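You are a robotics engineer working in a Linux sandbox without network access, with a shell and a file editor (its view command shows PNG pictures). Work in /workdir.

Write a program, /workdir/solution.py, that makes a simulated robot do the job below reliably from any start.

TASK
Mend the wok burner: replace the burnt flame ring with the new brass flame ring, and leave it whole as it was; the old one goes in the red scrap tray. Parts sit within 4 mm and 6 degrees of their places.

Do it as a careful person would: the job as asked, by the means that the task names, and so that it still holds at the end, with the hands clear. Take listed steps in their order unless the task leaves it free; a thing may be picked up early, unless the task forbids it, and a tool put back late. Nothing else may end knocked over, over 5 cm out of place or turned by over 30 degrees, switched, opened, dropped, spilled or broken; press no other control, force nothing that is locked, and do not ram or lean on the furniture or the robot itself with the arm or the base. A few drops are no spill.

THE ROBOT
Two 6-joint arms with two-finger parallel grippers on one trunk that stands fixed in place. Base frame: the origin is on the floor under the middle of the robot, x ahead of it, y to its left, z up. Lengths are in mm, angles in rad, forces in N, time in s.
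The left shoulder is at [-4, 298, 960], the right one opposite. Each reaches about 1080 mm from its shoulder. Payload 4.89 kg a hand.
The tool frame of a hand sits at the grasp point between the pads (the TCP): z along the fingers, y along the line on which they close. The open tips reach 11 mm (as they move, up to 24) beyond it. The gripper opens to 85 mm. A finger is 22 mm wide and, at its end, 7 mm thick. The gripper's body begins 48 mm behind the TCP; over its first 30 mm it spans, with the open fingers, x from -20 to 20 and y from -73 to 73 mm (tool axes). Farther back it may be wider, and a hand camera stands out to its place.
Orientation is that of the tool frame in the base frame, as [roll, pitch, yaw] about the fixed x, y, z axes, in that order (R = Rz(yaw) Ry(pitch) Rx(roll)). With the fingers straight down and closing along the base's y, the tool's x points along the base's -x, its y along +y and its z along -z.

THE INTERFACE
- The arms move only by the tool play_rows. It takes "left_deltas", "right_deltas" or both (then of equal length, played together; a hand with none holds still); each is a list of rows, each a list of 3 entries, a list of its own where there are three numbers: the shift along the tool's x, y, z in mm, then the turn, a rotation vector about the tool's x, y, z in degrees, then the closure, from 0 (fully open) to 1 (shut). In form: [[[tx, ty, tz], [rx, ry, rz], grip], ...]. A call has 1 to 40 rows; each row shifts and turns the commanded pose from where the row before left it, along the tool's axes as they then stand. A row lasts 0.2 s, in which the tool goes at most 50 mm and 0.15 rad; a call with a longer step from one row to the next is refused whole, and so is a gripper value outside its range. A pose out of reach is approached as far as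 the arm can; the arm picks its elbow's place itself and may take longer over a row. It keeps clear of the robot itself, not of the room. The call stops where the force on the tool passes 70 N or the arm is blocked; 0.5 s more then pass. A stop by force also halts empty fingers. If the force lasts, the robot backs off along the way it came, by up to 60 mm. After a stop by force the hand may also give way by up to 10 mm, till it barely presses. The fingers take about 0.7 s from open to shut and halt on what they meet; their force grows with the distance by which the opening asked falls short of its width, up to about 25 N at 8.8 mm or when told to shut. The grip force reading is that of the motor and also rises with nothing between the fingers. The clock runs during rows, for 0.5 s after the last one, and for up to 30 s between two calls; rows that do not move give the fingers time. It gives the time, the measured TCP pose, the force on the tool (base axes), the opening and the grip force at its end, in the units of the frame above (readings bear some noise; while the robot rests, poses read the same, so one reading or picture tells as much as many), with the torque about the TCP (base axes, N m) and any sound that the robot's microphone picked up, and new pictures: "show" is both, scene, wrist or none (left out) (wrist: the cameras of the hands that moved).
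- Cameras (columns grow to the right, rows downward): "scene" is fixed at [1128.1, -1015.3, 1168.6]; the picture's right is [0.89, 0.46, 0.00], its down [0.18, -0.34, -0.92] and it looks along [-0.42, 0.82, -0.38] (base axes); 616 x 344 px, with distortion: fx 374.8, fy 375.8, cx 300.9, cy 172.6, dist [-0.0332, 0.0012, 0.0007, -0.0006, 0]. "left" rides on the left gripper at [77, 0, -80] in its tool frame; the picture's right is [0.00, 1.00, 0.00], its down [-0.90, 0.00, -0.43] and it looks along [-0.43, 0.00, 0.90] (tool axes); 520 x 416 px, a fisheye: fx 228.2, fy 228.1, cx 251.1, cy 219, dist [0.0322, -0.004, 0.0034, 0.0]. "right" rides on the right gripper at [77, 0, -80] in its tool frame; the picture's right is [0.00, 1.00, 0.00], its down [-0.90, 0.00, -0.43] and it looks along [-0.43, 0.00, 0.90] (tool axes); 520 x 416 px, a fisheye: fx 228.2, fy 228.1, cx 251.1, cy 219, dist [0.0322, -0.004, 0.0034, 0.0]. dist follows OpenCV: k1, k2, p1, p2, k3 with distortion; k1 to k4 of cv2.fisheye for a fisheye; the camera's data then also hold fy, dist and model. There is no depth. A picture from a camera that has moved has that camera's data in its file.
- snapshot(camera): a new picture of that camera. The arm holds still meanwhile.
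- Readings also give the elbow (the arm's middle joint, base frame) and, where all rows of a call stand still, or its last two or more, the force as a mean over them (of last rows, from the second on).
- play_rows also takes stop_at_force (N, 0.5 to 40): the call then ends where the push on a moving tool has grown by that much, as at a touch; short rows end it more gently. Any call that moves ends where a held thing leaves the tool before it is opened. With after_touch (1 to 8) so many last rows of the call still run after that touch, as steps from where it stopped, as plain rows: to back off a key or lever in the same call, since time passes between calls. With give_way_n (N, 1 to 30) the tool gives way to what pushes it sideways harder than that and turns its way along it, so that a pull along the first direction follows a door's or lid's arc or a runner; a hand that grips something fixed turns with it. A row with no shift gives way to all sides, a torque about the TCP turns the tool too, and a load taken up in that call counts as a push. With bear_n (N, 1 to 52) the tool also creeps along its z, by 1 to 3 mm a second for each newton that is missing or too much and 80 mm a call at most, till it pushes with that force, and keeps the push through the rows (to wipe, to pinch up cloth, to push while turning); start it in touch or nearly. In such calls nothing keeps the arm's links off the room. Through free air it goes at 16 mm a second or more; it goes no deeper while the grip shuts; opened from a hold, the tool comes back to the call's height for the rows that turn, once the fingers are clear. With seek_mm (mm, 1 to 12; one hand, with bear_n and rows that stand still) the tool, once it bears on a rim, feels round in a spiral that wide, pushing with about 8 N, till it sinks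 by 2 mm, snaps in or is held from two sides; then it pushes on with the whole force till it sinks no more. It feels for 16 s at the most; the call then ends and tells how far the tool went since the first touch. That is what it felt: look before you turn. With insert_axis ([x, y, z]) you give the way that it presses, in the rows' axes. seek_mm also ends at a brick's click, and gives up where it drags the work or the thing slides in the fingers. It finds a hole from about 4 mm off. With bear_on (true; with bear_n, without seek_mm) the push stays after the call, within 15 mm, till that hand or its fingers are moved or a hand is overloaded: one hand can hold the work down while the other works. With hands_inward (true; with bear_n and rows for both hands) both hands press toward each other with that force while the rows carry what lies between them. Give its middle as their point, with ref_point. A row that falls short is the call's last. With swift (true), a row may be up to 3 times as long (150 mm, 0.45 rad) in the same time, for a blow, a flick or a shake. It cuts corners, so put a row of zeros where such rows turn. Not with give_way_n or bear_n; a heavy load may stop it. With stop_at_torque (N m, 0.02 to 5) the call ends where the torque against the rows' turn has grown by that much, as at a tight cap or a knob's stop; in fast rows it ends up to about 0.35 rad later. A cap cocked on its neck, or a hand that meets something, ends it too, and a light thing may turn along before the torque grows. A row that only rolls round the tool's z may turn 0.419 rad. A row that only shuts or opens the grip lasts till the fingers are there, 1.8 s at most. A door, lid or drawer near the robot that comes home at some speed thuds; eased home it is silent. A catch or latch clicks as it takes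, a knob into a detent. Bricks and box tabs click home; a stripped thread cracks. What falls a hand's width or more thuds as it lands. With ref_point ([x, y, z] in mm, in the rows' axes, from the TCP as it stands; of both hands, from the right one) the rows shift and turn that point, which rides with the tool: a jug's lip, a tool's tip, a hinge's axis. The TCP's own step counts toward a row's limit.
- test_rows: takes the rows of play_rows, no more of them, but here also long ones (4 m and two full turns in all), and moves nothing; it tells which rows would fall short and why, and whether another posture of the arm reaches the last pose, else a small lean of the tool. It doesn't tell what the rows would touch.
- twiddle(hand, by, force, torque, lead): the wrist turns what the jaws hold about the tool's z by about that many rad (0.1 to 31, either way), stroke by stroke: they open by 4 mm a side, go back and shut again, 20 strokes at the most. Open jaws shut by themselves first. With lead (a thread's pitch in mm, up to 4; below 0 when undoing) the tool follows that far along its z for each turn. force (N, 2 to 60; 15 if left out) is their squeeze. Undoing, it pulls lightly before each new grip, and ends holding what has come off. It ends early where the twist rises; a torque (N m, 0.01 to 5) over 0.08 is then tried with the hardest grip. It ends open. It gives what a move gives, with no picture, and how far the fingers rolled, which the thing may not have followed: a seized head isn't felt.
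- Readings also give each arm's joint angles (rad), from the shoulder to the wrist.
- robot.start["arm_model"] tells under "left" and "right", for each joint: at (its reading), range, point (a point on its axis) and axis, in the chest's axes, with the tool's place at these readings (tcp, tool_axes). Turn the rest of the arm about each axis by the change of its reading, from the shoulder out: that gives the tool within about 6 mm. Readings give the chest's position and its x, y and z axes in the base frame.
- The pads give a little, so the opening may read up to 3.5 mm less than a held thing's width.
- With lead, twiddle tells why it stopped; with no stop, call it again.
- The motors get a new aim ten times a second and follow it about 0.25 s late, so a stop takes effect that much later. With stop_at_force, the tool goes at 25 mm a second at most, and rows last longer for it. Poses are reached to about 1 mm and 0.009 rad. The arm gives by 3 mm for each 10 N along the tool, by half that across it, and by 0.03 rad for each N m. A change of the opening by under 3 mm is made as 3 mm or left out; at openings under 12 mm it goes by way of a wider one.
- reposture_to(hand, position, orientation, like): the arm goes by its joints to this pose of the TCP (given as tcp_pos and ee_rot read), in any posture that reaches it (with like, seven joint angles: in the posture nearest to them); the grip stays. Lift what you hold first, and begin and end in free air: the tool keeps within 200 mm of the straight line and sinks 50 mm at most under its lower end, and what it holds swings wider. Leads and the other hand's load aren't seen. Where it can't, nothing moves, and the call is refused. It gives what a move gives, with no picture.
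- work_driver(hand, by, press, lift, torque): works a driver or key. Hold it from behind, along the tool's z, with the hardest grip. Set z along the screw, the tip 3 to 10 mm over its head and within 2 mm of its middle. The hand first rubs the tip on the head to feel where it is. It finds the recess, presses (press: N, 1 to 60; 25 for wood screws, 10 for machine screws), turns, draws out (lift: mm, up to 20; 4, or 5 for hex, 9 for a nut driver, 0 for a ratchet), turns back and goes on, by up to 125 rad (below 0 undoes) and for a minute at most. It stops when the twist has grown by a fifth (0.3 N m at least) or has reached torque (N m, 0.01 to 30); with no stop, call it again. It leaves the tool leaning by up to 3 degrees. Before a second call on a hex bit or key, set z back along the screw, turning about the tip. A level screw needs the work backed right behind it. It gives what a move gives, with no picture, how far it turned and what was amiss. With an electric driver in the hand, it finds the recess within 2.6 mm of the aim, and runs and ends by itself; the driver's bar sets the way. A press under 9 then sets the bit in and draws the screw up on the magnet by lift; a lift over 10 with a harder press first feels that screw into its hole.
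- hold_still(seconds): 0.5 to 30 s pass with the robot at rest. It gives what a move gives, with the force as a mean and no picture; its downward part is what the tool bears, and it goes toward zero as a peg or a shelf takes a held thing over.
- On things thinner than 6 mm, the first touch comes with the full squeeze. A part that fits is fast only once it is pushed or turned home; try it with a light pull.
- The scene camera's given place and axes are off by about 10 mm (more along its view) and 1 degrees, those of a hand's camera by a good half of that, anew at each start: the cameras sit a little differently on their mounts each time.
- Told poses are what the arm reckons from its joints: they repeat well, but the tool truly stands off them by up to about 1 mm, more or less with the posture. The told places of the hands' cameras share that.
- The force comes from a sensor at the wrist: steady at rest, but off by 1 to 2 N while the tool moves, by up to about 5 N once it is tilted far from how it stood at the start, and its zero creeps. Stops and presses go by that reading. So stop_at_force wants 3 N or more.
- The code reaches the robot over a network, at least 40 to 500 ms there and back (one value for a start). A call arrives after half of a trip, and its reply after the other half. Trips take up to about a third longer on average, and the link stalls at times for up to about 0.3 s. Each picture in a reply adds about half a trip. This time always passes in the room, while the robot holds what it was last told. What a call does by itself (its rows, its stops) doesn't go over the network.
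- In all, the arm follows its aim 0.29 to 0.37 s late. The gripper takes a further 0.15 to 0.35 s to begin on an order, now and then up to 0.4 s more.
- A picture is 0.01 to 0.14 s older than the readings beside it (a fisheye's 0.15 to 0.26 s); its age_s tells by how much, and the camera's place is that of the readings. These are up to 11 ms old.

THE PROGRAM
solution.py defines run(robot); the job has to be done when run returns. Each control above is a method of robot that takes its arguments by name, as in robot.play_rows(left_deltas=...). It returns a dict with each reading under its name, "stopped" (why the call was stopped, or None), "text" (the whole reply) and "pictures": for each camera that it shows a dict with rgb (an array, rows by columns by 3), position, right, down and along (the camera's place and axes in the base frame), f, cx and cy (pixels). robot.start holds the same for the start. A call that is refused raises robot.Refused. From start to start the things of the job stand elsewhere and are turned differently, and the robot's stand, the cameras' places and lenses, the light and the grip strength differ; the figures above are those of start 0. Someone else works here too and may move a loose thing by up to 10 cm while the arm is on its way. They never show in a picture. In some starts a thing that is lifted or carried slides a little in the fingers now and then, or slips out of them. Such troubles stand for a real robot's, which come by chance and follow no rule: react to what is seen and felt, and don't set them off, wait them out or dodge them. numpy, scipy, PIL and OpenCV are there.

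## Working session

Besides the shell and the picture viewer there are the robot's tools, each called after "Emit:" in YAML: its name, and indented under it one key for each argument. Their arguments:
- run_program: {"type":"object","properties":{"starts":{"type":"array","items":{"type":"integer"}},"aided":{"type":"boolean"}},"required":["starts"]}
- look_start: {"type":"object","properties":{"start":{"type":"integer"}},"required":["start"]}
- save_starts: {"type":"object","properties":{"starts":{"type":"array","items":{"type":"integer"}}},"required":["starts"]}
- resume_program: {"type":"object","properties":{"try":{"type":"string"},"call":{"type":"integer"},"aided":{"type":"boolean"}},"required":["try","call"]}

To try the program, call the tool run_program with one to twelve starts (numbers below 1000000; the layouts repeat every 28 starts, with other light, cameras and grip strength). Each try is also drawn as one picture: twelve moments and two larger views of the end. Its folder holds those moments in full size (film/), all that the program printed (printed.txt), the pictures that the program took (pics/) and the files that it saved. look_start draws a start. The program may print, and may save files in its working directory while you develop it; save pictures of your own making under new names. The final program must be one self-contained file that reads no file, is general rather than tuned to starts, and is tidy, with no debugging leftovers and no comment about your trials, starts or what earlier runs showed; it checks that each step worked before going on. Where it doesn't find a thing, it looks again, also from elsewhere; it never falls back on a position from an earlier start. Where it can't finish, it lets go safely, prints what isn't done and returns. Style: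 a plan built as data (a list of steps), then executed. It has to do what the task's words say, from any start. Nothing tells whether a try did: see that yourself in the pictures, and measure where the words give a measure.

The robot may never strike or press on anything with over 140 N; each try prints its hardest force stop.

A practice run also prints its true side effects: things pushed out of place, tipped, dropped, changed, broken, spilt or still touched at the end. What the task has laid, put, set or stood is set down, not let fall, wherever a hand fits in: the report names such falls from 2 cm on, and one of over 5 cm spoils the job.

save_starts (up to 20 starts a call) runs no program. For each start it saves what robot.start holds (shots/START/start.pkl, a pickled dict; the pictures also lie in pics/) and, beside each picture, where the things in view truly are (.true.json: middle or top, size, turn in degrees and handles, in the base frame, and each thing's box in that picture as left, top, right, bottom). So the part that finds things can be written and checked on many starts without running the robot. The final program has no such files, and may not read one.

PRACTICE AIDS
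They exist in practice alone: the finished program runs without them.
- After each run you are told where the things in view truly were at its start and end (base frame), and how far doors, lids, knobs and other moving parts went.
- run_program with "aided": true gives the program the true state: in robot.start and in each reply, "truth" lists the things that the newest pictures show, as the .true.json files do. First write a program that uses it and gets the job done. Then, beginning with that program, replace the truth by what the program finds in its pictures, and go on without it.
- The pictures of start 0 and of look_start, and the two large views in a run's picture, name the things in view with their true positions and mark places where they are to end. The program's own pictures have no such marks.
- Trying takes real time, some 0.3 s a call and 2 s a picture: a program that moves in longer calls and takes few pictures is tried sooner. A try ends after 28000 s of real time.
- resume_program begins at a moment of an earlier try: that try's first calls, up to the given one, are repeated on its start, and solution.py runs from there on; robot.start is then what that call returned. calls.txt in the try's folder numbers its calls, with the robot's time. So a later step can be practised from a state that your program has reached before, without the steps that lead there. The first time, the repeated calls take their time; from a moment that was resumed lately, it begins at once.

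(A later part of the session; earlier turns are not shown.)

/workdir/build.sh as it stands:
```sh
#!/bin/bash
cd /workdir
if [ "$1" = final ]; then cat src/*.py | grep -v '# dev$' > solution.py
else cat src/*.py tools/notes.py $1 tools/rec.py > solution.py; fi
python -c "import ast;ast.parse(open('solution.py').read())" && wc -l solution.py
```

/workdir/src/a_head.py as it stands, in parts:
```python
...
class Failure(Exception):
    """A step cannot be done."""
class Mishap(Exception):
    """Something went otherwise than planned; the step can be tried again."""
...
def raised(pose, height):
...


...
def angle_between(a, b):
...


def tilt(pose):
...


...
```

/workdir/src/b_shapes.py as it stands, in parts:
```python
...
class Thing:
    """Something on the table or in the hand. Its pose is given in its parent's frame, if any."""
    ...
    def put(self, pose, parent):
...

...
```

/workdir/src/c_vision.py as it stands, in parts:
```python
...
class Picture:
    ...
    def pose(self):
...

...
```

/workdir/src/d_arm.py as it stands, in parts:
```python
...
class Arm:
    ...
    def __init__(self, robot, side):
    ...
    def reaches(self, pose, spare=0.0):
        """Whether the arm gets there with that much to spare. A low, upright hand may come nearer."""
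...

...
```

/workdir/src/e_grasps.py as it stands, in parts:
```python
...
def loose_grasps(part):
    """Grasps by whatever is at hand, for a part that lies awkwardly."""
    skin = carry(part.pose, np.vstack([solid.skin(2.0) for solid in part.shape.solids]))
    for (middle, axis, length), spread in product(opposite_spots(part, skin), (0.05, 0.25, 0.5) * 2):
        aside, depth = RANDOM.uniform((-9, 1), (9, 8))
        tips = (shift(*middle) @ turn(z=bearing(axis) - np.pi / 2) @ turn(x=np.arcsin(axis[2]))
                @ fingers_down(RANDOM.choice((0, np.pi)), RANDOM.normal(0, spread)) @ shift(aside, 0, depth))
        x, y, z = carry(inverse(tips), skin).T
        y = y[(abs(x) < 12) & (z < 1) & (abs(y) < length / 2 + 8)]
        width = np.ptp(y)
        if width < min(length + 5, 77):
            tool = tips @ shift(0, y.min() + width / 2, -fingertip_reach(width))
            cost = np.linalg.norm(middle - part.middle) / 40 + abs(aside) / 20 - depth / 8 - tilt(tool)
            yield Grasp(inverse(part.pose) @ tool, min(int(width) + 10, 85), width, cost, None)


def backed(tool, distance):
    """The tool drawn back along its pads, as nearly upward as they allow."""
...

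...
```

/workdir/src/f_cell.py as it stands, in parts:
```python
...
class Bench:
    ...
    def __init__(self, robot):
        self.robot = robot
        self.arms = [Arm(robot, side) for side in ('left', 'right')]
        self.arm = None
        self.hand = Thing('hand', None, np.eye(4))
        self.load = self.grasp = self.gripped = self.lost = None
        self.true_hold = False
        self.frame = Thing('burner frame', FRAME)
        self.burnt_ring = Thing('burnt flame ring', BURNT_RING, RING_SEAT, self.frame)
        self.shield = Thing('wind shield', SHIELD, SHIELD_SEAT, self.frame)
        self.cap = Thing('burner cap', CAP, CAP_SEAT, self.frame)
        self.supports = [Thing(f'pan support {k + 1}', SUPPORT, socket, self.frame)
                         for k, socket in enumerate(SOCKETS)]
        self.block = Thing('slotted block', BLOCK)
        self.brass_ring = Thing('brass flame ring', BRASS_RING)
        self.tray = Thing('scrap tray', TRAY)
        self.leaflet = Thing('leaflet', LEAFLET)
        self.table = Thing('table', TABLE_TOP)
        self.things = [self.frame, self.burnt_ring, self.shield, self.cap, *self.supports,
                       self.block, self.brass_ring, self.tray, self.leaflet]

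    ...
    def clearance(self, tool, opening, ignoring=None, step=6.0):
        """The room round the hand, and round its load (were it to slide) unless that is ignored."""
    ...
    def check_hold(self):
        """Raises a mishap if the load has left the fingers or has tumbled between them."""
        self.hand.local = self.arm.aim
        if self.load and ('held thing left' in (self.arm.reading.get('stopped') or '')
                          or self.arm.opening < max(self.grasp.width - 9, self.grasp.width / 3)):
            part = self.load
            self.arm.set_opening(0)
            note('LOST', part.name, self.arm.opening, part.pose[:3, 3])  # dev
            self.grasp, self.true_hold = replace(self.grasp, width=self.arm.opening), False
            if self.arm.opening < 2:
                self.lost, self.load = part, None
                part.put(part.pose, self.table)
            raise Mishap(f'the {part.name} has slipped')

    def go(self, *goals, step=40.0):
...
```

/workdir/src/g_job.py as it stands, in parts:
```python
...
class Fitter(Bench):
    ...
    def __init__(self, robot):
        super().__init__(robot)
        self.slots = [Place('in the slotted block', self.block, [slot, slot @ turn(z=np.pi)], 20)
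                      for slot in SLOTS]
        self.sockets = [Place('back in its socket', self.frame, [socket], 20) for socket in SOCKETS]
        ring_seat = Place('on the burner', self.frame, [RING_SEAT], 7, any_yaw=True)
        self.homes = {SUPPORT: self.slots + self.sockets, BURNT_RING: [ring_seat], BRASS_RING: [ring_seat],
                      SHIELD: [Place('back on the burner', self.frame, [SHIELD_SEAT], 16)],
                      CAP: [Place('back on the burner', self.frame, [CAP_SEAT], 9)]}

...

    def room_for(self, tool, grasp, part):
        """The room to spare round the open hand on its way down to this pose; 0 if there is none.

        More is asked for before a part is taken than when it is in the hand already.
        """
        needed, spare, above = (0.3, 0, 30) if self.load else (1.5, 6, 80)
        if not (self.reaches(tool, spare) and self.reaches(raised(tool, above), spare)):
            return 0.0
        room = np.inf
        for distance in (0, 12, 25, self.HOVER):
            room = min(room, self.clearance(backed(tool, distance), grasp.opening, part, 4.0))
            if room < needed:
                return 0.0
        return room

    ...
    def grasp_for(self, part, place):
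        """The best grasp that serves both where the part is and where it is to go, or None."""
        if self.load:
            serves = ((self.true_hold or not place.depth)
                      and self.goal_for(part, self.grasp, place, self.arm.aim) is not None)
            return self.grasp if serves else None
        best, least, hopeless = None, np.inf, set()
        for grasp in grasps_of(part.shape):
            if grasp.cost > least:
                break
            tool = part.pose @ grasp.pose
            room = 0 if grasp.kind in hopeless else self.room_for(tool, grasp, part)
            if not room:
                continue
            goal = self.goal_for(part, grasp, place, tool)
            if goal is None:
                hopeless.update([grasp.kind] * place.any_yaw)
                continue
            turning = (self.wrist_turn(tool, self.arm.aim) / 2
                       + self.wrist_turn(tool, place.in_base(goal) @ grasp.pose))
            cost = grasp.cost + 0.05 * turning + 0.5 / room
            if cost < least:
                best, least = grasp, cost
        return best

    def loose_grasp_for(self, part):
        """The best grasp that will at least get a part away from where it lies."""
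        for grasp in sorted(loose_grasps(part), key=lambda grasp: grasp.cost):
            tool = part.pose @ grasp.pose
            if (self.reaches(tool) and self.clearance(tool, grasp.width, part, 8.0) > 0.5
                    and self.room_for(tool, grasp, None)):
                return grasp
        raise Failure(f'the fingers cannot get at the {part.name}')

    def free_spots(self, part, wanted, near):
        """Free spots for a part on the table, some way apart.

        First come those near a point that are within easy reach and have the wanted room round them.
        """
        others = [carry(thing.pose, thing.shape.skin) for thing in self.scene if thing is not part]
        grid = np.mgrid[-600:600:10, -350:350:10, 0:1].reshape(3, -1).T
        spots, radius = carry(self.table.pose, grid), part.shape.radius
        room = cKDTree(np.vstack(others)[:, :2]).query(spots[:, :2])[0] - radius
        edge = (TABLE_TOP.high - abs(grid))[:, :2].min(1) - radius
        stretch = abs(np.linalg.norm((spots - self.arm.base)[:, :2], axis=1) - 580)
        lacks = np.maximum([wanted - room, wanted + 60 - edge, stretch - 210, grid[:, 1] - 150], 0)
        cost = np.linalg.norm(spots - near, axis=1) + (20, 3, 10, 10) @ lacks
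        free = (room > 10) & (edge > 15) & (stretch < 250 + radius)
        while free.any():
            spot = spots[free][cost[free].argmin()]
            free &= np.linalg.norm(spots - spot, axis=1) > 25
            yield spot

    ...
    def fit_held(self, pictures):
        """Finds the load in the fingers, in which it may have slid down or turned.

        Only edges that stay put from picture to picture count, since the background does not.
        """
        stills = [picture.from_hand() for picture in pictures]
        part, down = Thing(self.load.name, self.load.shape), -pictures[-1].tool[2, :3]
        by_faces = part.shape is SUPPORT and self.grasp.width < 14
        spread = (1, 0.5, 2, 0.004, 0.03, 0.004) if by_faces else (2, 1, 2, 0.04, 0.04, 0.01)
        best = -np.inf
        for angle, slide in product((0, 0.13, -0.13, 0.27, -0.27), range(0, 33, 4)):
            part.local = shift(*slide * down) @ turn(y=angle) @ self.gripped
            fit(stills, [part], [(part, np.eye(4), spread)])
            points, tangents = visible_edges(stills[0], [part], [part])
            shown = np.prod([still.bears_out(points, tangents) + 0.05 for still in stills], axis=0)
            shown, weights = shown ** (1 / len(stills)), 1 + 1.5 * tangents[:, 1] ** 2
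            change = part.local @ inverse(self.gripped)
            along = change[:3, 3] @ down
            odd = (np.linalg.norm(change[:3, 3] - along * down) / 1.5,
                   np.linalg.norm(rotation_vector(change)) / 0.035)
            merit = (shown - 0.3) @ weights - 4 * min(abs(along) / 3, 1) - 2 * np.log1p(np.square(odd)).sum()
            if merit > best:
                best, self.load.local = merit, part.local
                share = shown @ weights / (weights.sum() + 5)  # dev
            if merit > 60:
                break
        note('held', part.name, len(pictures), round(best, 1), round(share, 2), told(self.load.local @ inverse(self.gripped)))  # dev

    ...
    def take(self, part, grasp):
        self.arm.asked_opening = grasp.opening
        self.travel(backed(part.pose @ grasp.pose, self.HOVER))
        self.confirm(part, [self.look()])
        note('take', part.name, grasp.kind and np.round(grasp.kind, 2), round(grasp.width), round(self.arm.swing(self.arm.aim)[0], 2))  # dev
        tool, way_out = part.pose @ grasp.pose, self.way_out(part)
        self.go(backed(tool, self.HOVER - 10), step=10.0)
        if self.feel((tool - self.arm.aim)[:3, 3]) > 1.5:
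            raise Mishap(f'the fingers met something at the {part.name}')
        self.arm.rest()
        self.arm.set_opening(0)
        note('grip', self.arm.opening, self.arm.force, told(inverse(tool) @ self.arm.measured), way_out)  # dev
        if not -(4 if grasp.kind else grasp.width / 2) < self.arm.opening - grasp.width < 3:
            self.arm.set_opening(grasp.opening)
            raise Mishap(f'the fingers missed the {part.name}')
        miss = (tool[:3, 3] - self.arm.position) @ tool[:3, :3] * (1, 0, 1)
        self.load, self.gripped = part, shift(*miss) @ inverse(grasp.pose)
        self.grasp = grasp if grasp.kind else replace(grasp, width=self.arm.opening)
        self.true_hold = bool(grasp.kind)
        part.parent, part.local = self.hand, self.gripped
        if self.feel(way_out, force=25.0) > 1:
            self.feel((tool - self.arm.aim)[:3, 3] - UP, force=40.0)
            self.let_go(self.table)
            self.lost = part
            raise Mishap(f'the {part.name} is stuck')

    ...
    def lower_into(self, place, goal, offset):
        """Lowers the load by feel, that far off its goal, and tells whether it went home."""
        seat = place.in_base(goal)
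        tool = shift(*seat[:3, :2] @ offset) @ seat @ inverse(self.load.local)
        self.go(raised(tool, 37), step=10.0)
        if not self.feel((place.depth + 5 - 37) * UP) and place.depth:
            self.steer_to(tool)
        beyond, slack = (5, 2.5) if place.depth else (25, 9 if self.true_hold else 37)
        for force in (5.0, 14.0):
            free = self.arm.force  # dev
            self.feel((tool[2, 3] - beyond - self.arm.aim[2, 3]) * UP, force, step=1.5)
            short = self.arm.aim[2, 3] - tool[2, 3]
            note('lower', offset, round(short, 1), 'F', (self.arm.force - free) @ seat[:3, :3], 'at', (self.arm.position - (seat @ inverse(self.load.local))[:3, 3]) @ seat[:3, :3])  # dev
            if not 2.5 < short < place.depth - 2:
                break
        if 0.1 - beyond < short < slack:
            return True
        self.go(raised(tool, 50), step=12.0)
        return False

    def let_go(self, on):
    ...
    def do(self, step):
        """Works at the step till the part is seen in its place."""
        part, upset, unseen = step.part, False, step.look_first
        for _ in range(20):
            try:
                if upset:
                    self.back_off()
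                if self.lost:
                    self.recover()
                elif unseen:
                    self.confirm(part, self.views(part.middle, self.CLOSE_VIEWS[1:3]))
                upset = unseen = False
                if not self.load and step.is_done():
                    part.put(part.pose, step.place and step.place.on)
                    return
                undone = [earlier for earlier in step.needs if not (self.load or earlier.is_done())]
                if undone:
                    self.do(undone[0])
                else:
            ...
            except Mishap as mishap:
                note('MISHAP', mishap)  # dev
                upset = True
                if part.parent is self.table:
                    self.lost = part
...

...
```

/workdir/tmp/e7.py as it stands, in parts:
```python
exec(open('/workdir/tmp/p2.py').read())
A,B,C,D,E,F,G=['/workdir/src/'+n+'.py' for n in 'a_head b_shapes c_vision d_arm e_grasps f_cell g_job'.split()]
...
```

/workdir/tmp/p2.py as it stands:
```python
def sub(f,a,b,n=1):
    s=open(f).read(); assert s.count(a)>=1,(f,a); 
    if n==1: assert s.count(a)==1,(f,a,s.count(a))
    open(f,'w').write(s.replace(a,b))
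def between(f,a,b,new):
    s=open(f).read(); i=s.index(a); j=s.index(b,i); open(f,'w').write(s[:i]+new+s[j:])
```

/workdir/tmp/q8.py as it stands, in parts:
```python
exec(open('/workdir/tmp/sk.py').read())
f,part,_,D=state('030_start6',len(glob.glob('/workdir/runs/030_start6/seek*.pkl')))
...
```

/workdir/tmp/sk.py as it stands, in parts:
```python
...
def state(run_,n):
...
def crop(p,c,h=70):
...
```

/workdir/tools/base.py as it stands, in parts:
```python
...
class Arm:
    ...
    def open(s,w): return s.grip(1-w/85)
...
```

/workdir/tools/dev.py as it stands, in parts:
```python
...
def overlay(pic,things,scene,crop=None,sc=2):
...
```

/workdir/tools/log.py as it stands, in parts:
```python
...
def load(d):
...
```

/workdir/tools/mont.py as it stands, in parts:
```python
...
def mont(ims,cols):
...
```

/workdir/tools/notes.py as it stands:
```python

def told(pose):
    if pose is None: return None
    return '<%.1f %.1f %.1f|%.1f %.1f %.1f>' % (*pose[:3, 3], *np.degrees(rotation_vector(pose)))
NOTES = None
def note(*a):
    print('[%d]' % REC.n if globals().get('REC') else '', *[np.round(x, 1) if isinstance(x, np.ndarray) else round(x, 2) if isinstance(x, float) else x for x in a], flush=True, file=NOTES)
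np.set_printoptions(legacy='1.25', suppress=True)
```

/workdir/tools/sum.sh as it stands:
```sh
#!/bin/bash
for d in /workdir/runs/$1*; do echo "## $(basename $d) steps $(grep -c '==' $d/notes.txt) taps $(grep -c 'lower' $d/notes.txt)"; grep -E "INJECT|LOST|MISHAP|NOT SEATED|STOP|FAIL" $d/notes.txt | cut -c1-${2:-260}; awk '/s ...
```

View /workdir/tmp/a.png

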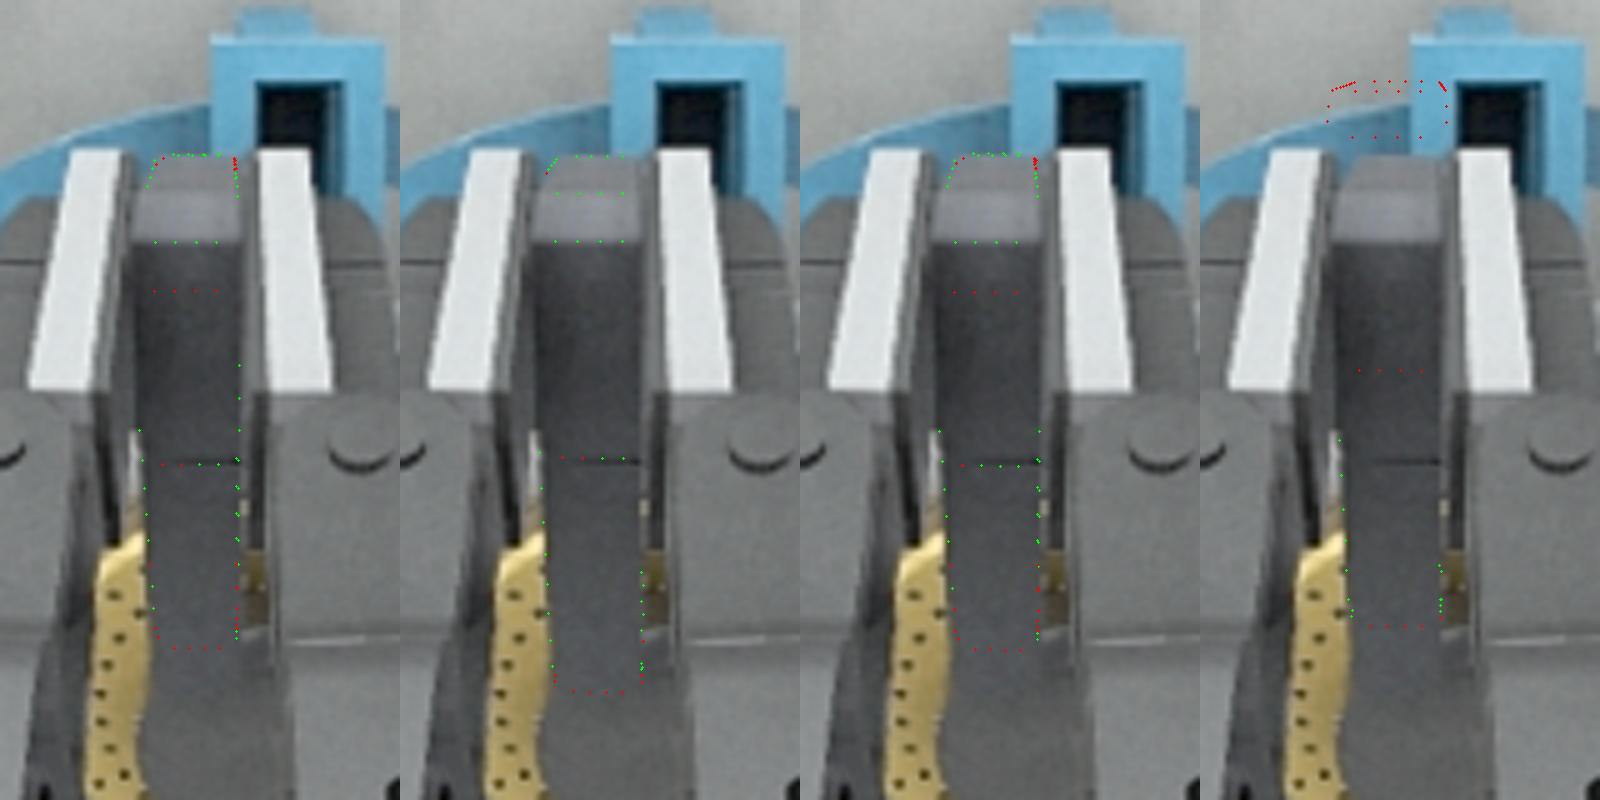

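```bash
cd /workdir && python - <<'E'
exec(open('tmp/p2.py').read())
A,E_,F,G='src/d_arm.py','src/e_grasps.py','src/f_cell.py','src/g_job.py'
sub(F,'''        self.load = self.grasp = self.gripped = self.lost = None
        self.true_hold = False
''','''        self.load = self.grasp = self.gripped = self.lost = None
        self.trust = 0  # how many more setbacks the load's hold may meet before it is taken anew
''')
sub(F,'self.grasp, self.true_hold = replace(self.grasp, width=self.arm.opening), False','self.grasp, self.trust = replace(self.grasp, width=self.arm.opening), 0')
sub(G,'serves = ((self.true_hold or not place.depth)','serves = ((self.trust > 0 or not place.depth)')
sub(G,'''        self.true_hold = bool(grasp.kind)
''','''        self.trust, self.first_down = 3 * bool(grasp.kind), -tool[2, :3]
''')
sub(G,'(25, 9 if self.true_hold else 37)','(25, 9 if self.trust > 0 else 37)')
sub(G,'''        self.true_hold = False
        raise Mishap''','''        self.trust = 0
        raise Mishap''')
sub(G,'''        self.go(raised(tool, 50), step=12.0)
        return False
''','''        if short > place.depth + 6:
            raise Mishap(f'the {self.load.name} has touched too soon')
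        self.go(raised(tool, 50), step=12.0)
        return False
''')
sub(G,'''                upset = True
''','''                upset, self.trust = True, self.trust - 1
''')
sub(G,'''        part, down = Thing(self.load.name, self.load.shape), -pictures[-1].tool[2, :3]
''','''        part, last_down = Thing(self.load.name, self.load.shape), -pictures[-1].tool[2, :3]
        downs = np.linspace(last_down, self.first_down, 1 + int(angle_between(last_down, self.first_down) / 0.12))
''')
sub(G,'for angle, slide in product((0, 0.13, -0.13, 0.27, -0.27), range(0, 33, 4)):','for angle, slide, down in product((0, 0.13, -0.13, 0.27, -0.27), range(0, 33, 4), map(unit, downs)):')
sub(G,'''        super().__init__(robot)
''','''        super().__init__(robot)
        self.first_down = None
''')
E
grep -n "true_hold" src/*.py; grep -v "try \|steer\|track" runs/030_start17/notes.txt | tail -7 | cut -c1-170; cat > tmp/q10.py <<'E'
exec(open('/workdir/tmp/sk.py').read())
f,part,pics,D=state('030_start17',len(glob.glob('/workdir/runs/030_start17/seek*.pkl')))
part.put(D['result'],f.table)
cv2.imwrite('/workdir/tmp/a.png',mont([overlay(p,[f.shield,part],f.scene,crop(p,part.middle,80),2.2) for p in pics[-4:]],4))
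G=list(loose_grasps(part)); print(len(G))
R_=[]
for g in G:
    tool=part.pose@g.pose
    if f.reaches(tool,6): R_.append((min(f.clearance(backed(tool,d),g.opening,None,4.0) for d in (0,12,25,45)),f.clearance(tool,g.width+3,part,4.0),round(g.width),round(np.pi-tilt(tool),2)))
R_.sort(reverse=True); print(len(R_),np.round(R_[:8],2)); R_.sort(key=lambda r:-r[1]); print(np.round(R_[:8],2))
E
python tmp/q10.py
```

```text
[288] shield [0.83, 0.83, 0.83, 0.48, 0.39, 0.33, 0.39, 0.45] <5.2 5.3 75.2|-10.0 9.6 -1.2>
[288] seek pan support 3 133 0.6 table <840.9 -206.3 817.1|52.7 -28.1 -17.0>
[288]    found [ 816.5 -208.   819.4] 59 truth [([733.0, -53.0, 782.0], 0), ([817.0, -208.0, 820.0], 60)]
[296] seek pan support 3 209 0.65 table <841.0 -206.6 817.4|51.9 -28.0 -16.8>
[296]    found [ 816.5 -208.2  819.8] 59 truth [([817.0, -208.0, 820.0], 60)]
[296] route None None None
[296] FAIL the fingers cannot get at the pan support 3
3359
2010 [[ 1.1  -1.2  50.    0.3 ]
 [ 0.86  0.2  54.    0.44]
 [ 0.5  -2.   72.    0.75]
 [ 0.5  -2.   71.    0.6 ]
 [ 0.5  -2.   65.    0.33]
 [ 0.5  -2.   65.    0.32]
 [ 0.3   2.2  56.    0.27]
 [ 0.2  -2.   73.    0.64]]
[[ 0.3   2.2  56.    0.27]
 [-0.2   1.8  24.    0.32]
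 [-0.7   1.8  23.    0.4 ]
 [-1.2   1.64 23.    0.46]
 [-0.2   1.3  30.    0.26]
 [-0.7   1.3  31.    0.15]
 [-0.7   1.3  30.    0.36]
 [-1.7   1.3  23.    0.5 ]]
```

View /workdir/tmp/a.png

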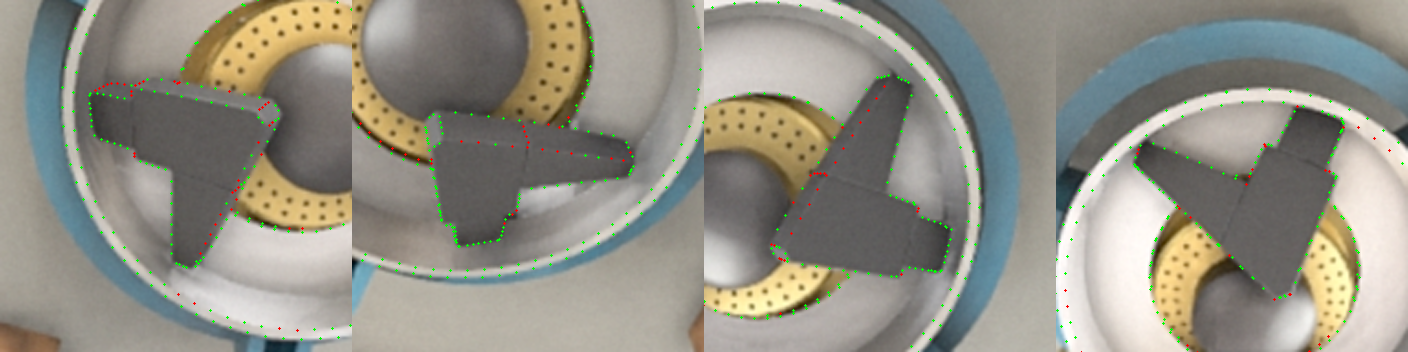

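```bash
cd /workdir && python - <<'E'
exec(open('tmp/p2.py').read())
A,E_,F,G='src/d_arm.py','src/e_grasps.py','src/f_cell.py','src/g_job.py'
sub(G,'def room_for(self, tool, grasp, part):','def room_for(self, tool, grasp, part, less=0.0):')
sub(G,'''            if room < needed:
''','''            if room < needed - less:
''')
between(G,'    def loose_grasp_for(self, part):','    def free_spots','''    def loose_grasp_for(self, part):
        """The best grasp that will at least get a part away from where it lies, if need be a tight one."""
        grasps = sorted(loose_grasps(part), key=lambda grasp: grasp.cost)
        for (margin, less), grasp in product(((10, 0), (7, 1), (7, 3)), grasps):
            tool = part.pose @ grasp.pose
            grasp = replace(grasp, opening=min(int(grasp.width) + margin, 85))
            if (self.reaches(tool) and self.clearance(tool, grasp.width, part, 8.0) > 0.5 - less
                    and self.room_for(tool, grasp, None, less)):
                return grasp
        raise Failure(f'the fingers cannot get at the {part.name}')

''')
sub(E_,'min(int(width) + 10, 85), width, cost, None)','85, width, cost, None)')
E
cat >> tmp/q10.py <<'E'
t=time.time(); g=f.loose_grasp_for(part); print(g.width,g.opening,told(part.pose@g.pose),time.time()-t)
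E
python tmp/q10.py | tail -1;  grep -v "try \|steer\|track\|found" runs/030_start4/notes.txt | awk '/\[232\] INJ/{p=1} p' | grep -v "held.* 1 " | head -40 | cut -c1-150; grep -h -B3 -A8 "held thing left" runs/030_start[46]/notes.txt | grep -v "try \|track\|found" | cut -c1-130
```

```text
55.87048468617172 65 <830.9 -226.3 838.9|-109.3 -128.2 10.9> 2.1256802082061768
[232] INJECT drop pan support 3 [862.4 352.9 925. ]
[234] LOST pan support 3 0.0 [862.6 348.  892.2]
[234] MISHAP the pan support 3 has slipped
[243] seek pan support 3 122 0.56 table <847.6 380.5 823.7|6.5 85.0 -76.8>
[251] seek pan support 3 156 0.56 table <847.5 380.6 823.2|6.7 85.3 -76.9>
[251] route None None None
[253] confirm pan support 3 0.58 <0.6 -0.7 0.1|-0.3 -0.5 -0.4>
[253] take pan support 3 None 25 -2.56
[257] grip 23.1 [ 0.4 -2.8  2.5] <0.7 1.3 -1.1|-0.3 -0.1 -0.4> [-15.   0.  25.]
[258] route on the table None <562.0 614.7 754.6|67.1 67.1 -70.6>
[265] held pan support 3 2 27.2 0.62 <-1.1 -4.6 0.6|-2.7 7.2 1.2>
[268] lower (0, 0) 5.0 F [-1.5  0.2 -0. ] at [-4.8  0.1  0.7]
[271] confirm pan support 3 0.49 <-0.2 1.1 -3.8|4.6 -0.0 -0.3>
[271] route back in its socket [0.  0.6] <-52.0 -90.1 85.0|-0.0 -0.0 -120.0>
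[276] confirm pan support 3 0.25 <-0.1 0.9 0.7|-1.2 0.0 0.1>
[276] MISHAP the pan support 3 is not where it should be
[285] seek pan support 3 174 0.58 None <563.0 609.9 755.3|69.9 65.4 -73.5>
[293] seek pan support 3 185 0.56 None <563.0 610.1 754.9|70.1 65.4 -73.5>
[293] route back in its socket [0.  0.8] <-52.0 -90.1 85.0|-0.0 -0.0 -120.0>
[295] confirm pan support 3 0.46 <0.2 -0.3 0.5|-0.1 -0.1 -0.0>
[295] take pan support 3 [0.  0.8] 12 -1.64
[299] grip 11.9 [ 0.6 -2.2  0.1] <1.1 0.4 0.5|-0.0 -0.1 0.1> [ 0.  0. 30.]
[306] held pan support 3 2 37.7 0.6 <-0.1 0.1 -0.0|-0.0 1.0 0.0>
[310] lower (0, 0) 0.0 F [0.3 0.2 2. ] at [-0.1  0.3 -0.2]
[313] confirm pan support 3 0.76 <-0.2 0.5 -0.1|-0.2 0.5 0.4>
[313] == put the pan support 2 back in its socket
[313] route back in its socket [3.1 0. ] <-52.0 90.1 85.0|0.0 0.0 120.0>
[317] confirm pan support 2 0.77 <-0.1 0.2 -0.2|0.2 -0.0 -0.1>
[317] take pan support 2 [3.1 0. ] 12 1.57
[321] grip 11.9 [-0.6  0.1  0.5] <-0.9 0.7 0.6|-0.1 0.1 -0.1> [ 0.  0. 30.]
[327] INJECT drop pan support 2 [788.9 270.5 925. ]
[329] LOST pan support 2 0.0 [788.8 265.  892.8]
[329] MISHAP the pan support 2 has slipped
[338] seek pan support 2 79 0.49 table <794.1 283.1 830.1|-5.3 -5.5 -88.8>
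[346] seek pan support 2 120 0.51 table <794.2 283.0 830.1|-5.3 -5.5 -88.6>
[346] route back in its socket [3.1 0. ] <-52.0 90.1 85.0|0.0 0.0 120.0>
[348] confirm pan support 2 0.73 <-0.2 -0.1 0.5|0.2 0.4 0.1>
[348] take pan support 2 [3.1 0. ] 12 1.6
[352] grip 11.9 [-0.2  0.4 -0.3] <-0.4 0.3 -1.2|-0.1 -0.0 -0.2> [ 0.  0. 30.]
[359] held pan support 2 2 28.2 0.54 <-0.0 0.1 -0.1|-0.2 0.3 0.0>
[106] confirm wind shield 0.84 <-0.0 0.1 0.1|-0.2 -0.1 0.0>
[106] take wind shield [-1  0] 5 1.51
[110] grip 4.1 [-0.3 -0.7  0.5] <0.1 0.1 -0.6|-0.4 0.1 0.4> [ 0.  0. 30.]
[113] 220.2 STOP ['heard: thud', 'stopped in row 6 (left hand): the held thing left the tool; the commanded pose is now the measur
[114] LOST wind shield 0.0 [437.9 570.8 839. ]
[114] MISHAP the wind shield has slipped
--
[41] confirm pan support 2 0.73 <-0.0 0.2 -0.1|-0.1 0.3 -0.2>
[41] take pan support 2 [3.1 0. ] 12 -0.29
[45] grip 11.9 [-0.5  0.5 -0.1] <0.1 0.2 0.5|0.1 -0.1 -0.1> [ 0.  0. 30.]
[47] 121.3 STOP ['stopped in row 8 (right hand): the held thing left the tool; the commanded pose is now the measured one']
[48] LOST pan support 2 0.0 [ 689.5 -266.1  881.9]
[48] MISHAP the pan support 2 has slipped
--
[334] confirm burner cap 0.81 <-0.2 -0.0 -0.1|0.0 -0.0 -0.0>
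[334] take burner cap [0] 52 2.35
[338] grip 52.1 [ 0.  -0.1  3. ] <-0.3 -0.1 0.4|-0.1 0.0 -0.2> [ 0.  0. 30.]
[339] 895.7 STOP ['stopped in row 6 (right hand): the held thing left the tool; the commanded pose is now the measured one']
[340] LOST burner cap 0.0 [724.5 -13.4 770. ]
[340] MISHAP the burner cap has slipped
```

```bash
cd /workdir && ./build.sh tmp/seekdump.py
```

```text
1807 solution.py
```

Emit:
run_program:
  starts: [1014,1002,1007,1049,1066,1050,1019,1047]

```text
start 1014: the program ran to its end; ended at 667 s after 306 calls; force stops 0; side effects: none; picture: runs/031_start1014/film.png
truly, at the start (base frame, mm): wok burner frame middle [784.0, -341.0, 782.0], turned -47.0 degrees; wind shield middle [790.0, -334.0, 821.0], turned -47.0 degrees; brass flame ring middle [506.0, -227.0, 751.0], turned 176.0 degrees; burner cap middle [790.0, -334.0, 826.0], turned -47.0 degrees; pan support middle [852.0, -277.0, 840.0], turned 43.0 degrees; pan support middle [709.0, -310.0, 840.0], turned 163.0 degrees; pan support middle [809.0, -417.0, 840.0], turned -77.0 degrees; burnt flame ring middle [790.0, -334.0, 811.0], turned -47.0 degrees; red scrap tray top [968.0, -530.0, 744.0], turned -13.0 degrees; slotted block middle [629.0, -134.0, 753.0], turned -45.0 degrees
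truly, at the end (base frame, mm): wok burner frame middle [784.0, -341.0, 782.0], turned -47.0 degrees; wind shield middle [790.0, -334.0, 821.0], turned -47.0 degrees; brass flame ring middle [791.0, -334.0, 811.0], turned 175.0 degrees; burner cap middle [790.0, -335.0, 826.0], turned -46.0 degrees; pan support middle [852.0, -276.0, 840.0], turned 43.0 degrees; pan support middle [710.0, -310.0, 840.0], turned 163.0 degrees; pan support middle [810.0, -417.0, 840.0], turned -77.0 degrees; burnt flame ring middle [969.0, -528.0, 755.0], turned -43.0 degrees; red scrap tray top [968.0, -530.0, 744.0], turned -13.0 degrees; leaflet middle [1026.0, -187.0, 873.0], turned -51.0 degrees; red scrap tray middle [968.0, -530.0, 751.0], turned -13.0 degrees; slotted block middle [629.0, -135.0, 753.0], turned -45.0 degrees
real 952 cpu 43 calls 306

start 1002: the program ran to its end; ended at 629 s after 309 calls; force stops 0; side effects: none; picture: runs/031_start1002/film.png
truly, at the start (base frame, mm): wok burner frame middle [783.0, 354.0, 782.0], turned -3.0 degrees; wind shield middle [783.0, 363.0, 821.0], turned -3.0 degrees; brass flame ring middle [539.0, 244.0, 751.0], turned -67.0 degrees; burner cap middle [783.0, 363.0, 826.0], turned -3.0 degrees; pan support middle [788.0, 447.0, 840.0], turned 87.0 degrees; pan support middle [708.0, 325.0, 840.0], turned -153.0 degrees; pan support middle [854.0, 316.0, 840.0], turned -33.0 degrees; burnt flame ring middle [783.0, 363.0, 811.0], turned -3.0 degrees; red scrap tray top [1024.0, 334.0, 744.0], turned -20.0 degrees; slotted block middle [490.0, 400.0, 753.0], turned 0.0 degrees; leaflet middle [675.0, 657.0, 873.0], turned -8.0 degrees
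truly, at the end (base frame, mm): wok burner frame middle [783.0, 354.0, 782.0], turned -3.0 degrees; wind shield middle [783.0, 364.0, 821.0], turned -2.0 degrees; brass flame ring middle [783.0, 362.0, 811.0], turned -70.0 degrees; burner cap middle [784.0, 362.0, 826.0], turned -4.0 degrees; pan support middle [788.0, 448.0, 840.0], turned 87.0 degrees; pan support middle [708.0, 324.0, 840.0], turned -153.0 degrees; pan support middle [854.0, 317.0, 840.0], turned -34.0 degrees; burnt flame ring middle [1016.0, 336.0, 755.0], turned -3.0 degrees; red scrap tray top [1024.0, 334.0, 744.0], turned -20.0 degrees; leaflet middle [675.0, 657.0, 873.0], turned -8.0 degrees; red scrap tray middle [1024.0, 334.0, 751.0], turned -20.0 degrees; slotted block middle [490.0, 400.0, 753.0], turned 0.0 degrees
real 911 cpu 50 calls 309

start 1007: the program ran to its end; ended at 658 s after 307 calls; force stops 0; side effects: none; picture: runs/031_start1007/film.png
truly, at the start (base frame, mm): wok burner frame middle [796.0, -362.0, 782.0], turned -44.0 degrees; wind shield middle [802.0, -356.0, 821.0], turned -44.0 degrees; brass flame ring middle [487.0, -193.0, 751.0], turned -91.0 degrees; burner cap middle [802.0, -356.0, 826.0], turned -44.0 degrees; pan support middle [861.0, -295.0, 840.0], turned 46.0 degrees; pan support middle [720.0, -335.0, 840.0], turned 166.0 degrees; pan support middle [825.0, -437.0, 840.0], turned -74.0 degrees; burnt flame ring middle [802.0, -356.0, 811.0], turned -44.0 degrees; red scrap tray top [993.0, -566.0, 744.0], turned -62.0 degrees; slotted block middle [629.0, -134.0, 753.0], turned -45.0 degrees
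truly, at the end (base frame, mm): wok burner frame middle [796.0, -362.0, 782.0], turned -44.0 degrees; wind shield middle [802.0, -356.0, 821.0], turned -45.0 degrees; brass flame ring middle [802.0, -355.0, 811.0], turned -89.0 degrees; burner cap middle [802.0, -356.0, 826.0], turned -44.0 degrees; pan support middle [861.0, -295.0, 840.0], turned 46.0 degrees; pan support middle [720.0, -335.0, 840.0], turned 166.0 degrees; pan support middle [825.0, -437.0, 840.0], turned -74.0 degrees; burnt flame ring middle [992.0, -562.0, 755.0], turned -47.0 degrees; red scrap tray top [993.0, -566.0, 744.0], turned -62.0 degrees; leaflet middle [1069.0, -199.0, 873.0], turned -37.0 degrees; red scrap tray middle [993.0, -566.0, 751.0], turned -62.0 degrees; slotted block middle [629.0, -134.0, 753.0], turned -45.0 degrees
real 908 cpu 47 calls 307

start 1049: the program ran to its end; ended at 664 s after 334 calls; force stops 0; side effects: none; picture: runs/031_start1049/film.png
truly, at the start (base frame, mm): wok burner frame middle [775.0, -349.0, 782.0], turned -35.0 degrees; wind shield middle [780.0, -341.0, 821.0], turned -35.0 degrees; brass flame ring middle [497.0, -202.0, 751.0], turned 93.0 degrees; burner cap middle [780.0, -341.0, 826.0], turned -35.0 degrees; pan support middle [828.0, -272.0, 840.0], turned 55.0 degrees; pan support middle [696.0, -334.0, 840.0], turned 175.0 degrees; pan support middle [816.0, -418.0, 840.0], turned -65.0 degrees; burnt flame ring middle [780.0, -341.0, 811.0], turned -35.0 degrees; red scrap tray top [905.0, -618.0, 744.0], turned -58.0 degrees; slotted block middle [629.0, -134.0, 753.0], turned -45.0 degrees
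truly, at the end (base frame, mm): wok burner frame middle [775.0, -349.0, 782.0], turned -35.0 degrees; wind shield middle [779.0, -342.0, 821.0], turned -36.0 degrees; brass flame ring middle [780.0, -341.0, 811.0], turned 88.0 degrees; burner cap middle [780.0, -341.0, 826.0], turned -36.0 degrees; pan support middle [828.0, -272.0, 840.0], turned 55.0 degrees; pan support middle [696.0, -335.0, 840.0], turned 175.0 degrees; pan support middle [817.0, -418.0, 840.0], turned -65.0 degrees; burnt flame ring middle [906.0, -617.0, 755.0], turned -28.0 degrees; red scrap tray top [905.0, -618.0, 744.0], turned -58.0 degrees; leaflet middle [1060.0, -145.0, 873.0], turned -47.0 degrees; slotted block middle [630.0, -134.0, 753.0], turned -45.0 degrees; red scrap tray middle [905.0, -618.0, 751.0], turned -58.0 degrees
real 941 cpu 49 calls 334

start 1066: the program ran to its end; ended at 713 s after 328 calls; force stops 0; side effects: none; picture: runs/031_start1066/film.png
truly, at the start (base frame, mm): wok burner frame middle [858.0, -231.0, 782.0], turned -34.0 degrees; wind shield middle [863.0, -223.0, 821.0], turned -34.0 degrees; brass flame ring middle [617.0, -133.0, 751.0], turned 160.0 degrees; burner cap middle [863.0, -223.0, 826.0], turned -34.0 degrees; pan support middle [911.0, -154.0, 840.0], turned 56.0 degrees; pan support middle [779.0, -217.0, 840.0], turned 176.0 degrees; pan support middle [900.0, -299.0, 840.0], turned -64.0 degrees; burnt flame ring middle [863.0, -223.0, 811.0], turned -34.0 degrees; red scrap tray top [1041.0, -444.0, 744.0], turned -26.0 degrees; slotted block middle [700.0, 7.0, 753.0], turned -45.0 degrees
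truly, at the end (base frame, mm): wok burner frame middle [858.0, -231.0, 782.0], turned -34.0 degrees; wind shield middle [864.0, -224.0, 821.0], turned -34.0 degrees; brass flame ring middle [864.0, -223.0, 811.0], turned 157.0 degrees; burner cap middle [864.0, -223.0, 826.0], turned -35.0 degrees; pan support middle [912.0, -153.0, 840.0], turned 55.0 degrees; pan support middle [779.0, -216.0, 840.0], turned 176.0 degrees; pan support middle [900.0, -300.0, 840.0], turned -64.0 degrees; burnt flame ring middle [1041.0, -444.0, 755.0], turned -41.0 degrees; red scrap tray top [1041.0, -444.0, 744.0], turned -26.0 degrees; leaflet middle [1089.0, 5.0, 873.0], turned -51.0 degrees; slotted block middle [700.0, 7.0, 753.0], turned -45.0 degrees; red scrap tray middle [1041.0, -444.0, 751.0], turned -26.0 degrees
real 943 cpu 53 calls 328

start 1050: the program ran to its end; ended at 569 s after 306 calls; force stops 0; side effects: none; picture: runs/031_start1050/film.png
truly, at the start (base frame, mm): wok burner frame middle [772.0, -349.0, 782.0], turned -37.0 degrees; wind shield middle [778.0, -342.0, 821.0], turned -37.0 degrees; brass flame ring middle [541.0, -274.0, 751.0], turned -61.0 degrees; burner cap middle [778.0, -342.0, 826.0], turned -37.0 degrees; pan support middle [829.0, -274.0, 840.0], turned 53.0 degrees; pan support middle [694.0, -331.0, 840.0], turned 173.0 degrees; pan support middle [810.0, -420.0, 840.0], turned -67.0 degrees; burnt flame ring middle [778.0, -342.0, 811.0], turned -37.0 degrees; red scrap tray top [947.0, -578.0, 744.0], turned -12.0 degrees; slotted block middle [629.0, -134.0, 753.0], turned -45.0 degrees
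truly, at the end (base frame, mm): wok burner frame middle [772.0, -349.0, 782.0], turned -37.0 degrees; wind shield middle [777.0, -342.0, 821.0], turned -37.0 degrees; brass flame ring middle [778.0, -342.0, 811.0], turned -73.0 degrees; burner cap middle [779.0, -342.0, 826.0], turned -37.0 degrees; pan support middle [829.0, -274.0, 840.0], turned 53.0 degrees; pan support middle [694.0, -331.0, 840.0], turned 173.0 degrees; pan support middle [810.0, -419.0, 840.0], turned -67.0 degrees; burnt flame ring middle [947.0, -581.0, 755.0], turned -42.0 degrees; red scrap tray top [947.0, -578.0, 744.0], turned -12.0 degrees; leaflet middle [1073.0, -192.0, 873.0], turned -54.0 degrees; slotted block middle [630.0, -134.0, 753.0], turned -45.0 degrees; red scrap tray middle [947.0, -578.0, 751.0], turned -12.0 degrees
real 837 cpu 43 calls 306

start 1019: the program ran to its end; ended at 647 s after 332 calls; force stops 0; side effects: none; picture: runs/031_start1019/film.png
truly, at the start (base frame, mm): wok burner frame middle [800.0, 250.0, 782.0], turned -7.0 degrees; wind shield middle [801.0, 259.0, 821.0], turned -7.0 degrees; brass flame ring middle [580.0, 178.0, 751.0], turned 30.0 degrees; burner cap middle [801.0, 259.0, 826.0], turned -7.0 degrees; pan support middle [811.0, 342.0, 840.0], turned 83.0 degrees; pan support middle [723.0, 225.0, 840.0], turned -157.0 degrees; pan support middle [869.0, 208.0, 840.0], turned -37.0 degrees; burnt flame ring middle [801.0, 259.0, 811.0], turned -7.0 degrees; red scrap tray top [1047.0, 198.0, 744.0], turned 6.0 degrees; slotted block middle [540.0, 350.0, 753.0], turned 0.0 degrees
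truly, at the end (base frame, mm): wok burner frame middle [800.0, 250.0, 782.0], turned -7.0 degrees; wind shield middle [801.0, 258.0, 821.0], turned -6.0 degrees; brass flame ring middle [801.0, 259.0, 811.0], turned 20.0 degrees; burner cap middle [801.0, 258.0, 826.0], turned -7.0 degrees; pan support middle [811.0, 343.0, 840.0], turned 83.0 degrees; pan support middle [723.0, 225.0, 840.0], turned -157.0 degrees; pan support middle [869.0, 208.0, 840.0], turned -37.0 degrees; burnt flame ring middle [1047.0, 199.0, 755.0], turned -7.0 degrees; red scrap tray top [1047.0, 198.0, 744.0], turned 6.0 degrees; leaflet middle [926.0, 553.0, 873.0], turned 10.0 degrees; red scrap tray middle [1047.0, 198.0, 751.0], turned 6.0 degrees; slotted block middle [540.0, 350.0, 753.0], turned 0.0 degrees
real 877 cpu 54 calls 332

start 1047: the program ran to its end; ended at 661 s after 309 calls; force stops 0; side effects: none; picture: runs/031_start1047/film.png
truly, at the start (base frame, mm): wok burner frame middle [800.0, 250.0, 782.0], turned -7.0 degrees; wind shield middle [801.0, 259.0, 821.0], turned -7.0 degrees; brass flame ring middle [580.0, 178.0, 751.0], turned 30.0 degrees; burner cap middle [801.0, 259.0, 826.0], turned -7.0 degrees; pan support middle [811.0, 342.0, 840.0], turned 83.0 degrees; pan support middle [723.0, 225.0, 840.0], turned -157.0 degrees; pan support middle [869.0, 208.0, 840.0], turned -37.0 degrees; burnt flame ring middle [801.0, 259.0, 811.0], turned -7.0 degrees; red scrap tray top [1047.0, 198.0, 744.0], turned 6.0 degrees; slotted block middle [540.0, 350.0, 753.0], turned 0.0 degrees; leaflet middle [926.0, 553.0, 873.0], turned 10.0 degrees
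truly, at the end (base frame, mm): wok burner frame middle [800.0, 250.0, 782.0], turned -7.0 degrees; wind shield middle [800.0, 258.0, 821.0], turned -7.0 degrees; brass flame ring middle [801.0, 259.0, 811.0], turned 23.0 degrees; burner cap middle [800.0, 258.0, 826.0], turned -12.0 degrees; pan support middle [811.0, 342.0, 840.0], turned 83.0 degrees; pan support middle [723.0, 225.0, 840.0], turned -156.0 degrees; pan support middle [869.0, 208.0, 840.0], turned -37.0 degrees; burnt flame ring middle [1047.0, 198.0, 755.0], turned -10.0 degrees; red scrap tray top [1047.0, 198.0, 744.0], turned 6.0 degrees; leaflet middle [926.0, 553.0, 873.0], turned 10.0 degrees; red scrap tray middle [1047.0, 198.0, 751.0], turned 6.0 degrees; slotted block middle [540.0, 350.0, 753.0], turned 0.0 degrees
real 880 cpu 47 calls 309
```

```bash
cd /workdir; tools/sum.sh 031; wc -l src/*.py; cat build.sh
```

```text
## 031_start1002 steps 18 taps 12
## 031_start1007 steps 18 taps 12
## 031_start1014 steps 18 taps 12
## 031_start1019 steps 18 taps 12
[153] MISHAP the brass flame ring is not where it should be
## 031_start1047 steps 18 taps 12
## 031_start1049 steps 18 taps 12
[153] 305.9 STOP ['stopped in row 6 (right hand): the held thing left the tool; the commanded pose is now the measured one']
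[154] LOST brass flame ring 0.0 [ 496.5 -202.8  763. ]
[154] MISHAP the brass flame ring has slipped
## 031_start1050 steps 18 taps 12
## 031_start1066 steps 18 taps 12
[151] MISHAP the brass flame ring is not where it should be
  100 src/a_head.py
  265 src/b_shapes.py
  356 src/c_vision.py
  128 src/d_arm.py
  145 src/e_grasps.py
  299 src/f_cell.py
  463 src/g_job.py
 1756 total
#!/bin/bash
cd /workdir
if [ "$1" = final ]; then cat src/*.py | grep -v '# dev$' > solution.py
else cat src/*.py tools/notes.py $1 tools/rec.py > solution.py; fi
python -c "import ast;ast.parse(open('solution.py').read())" && wc -l solution.py
```

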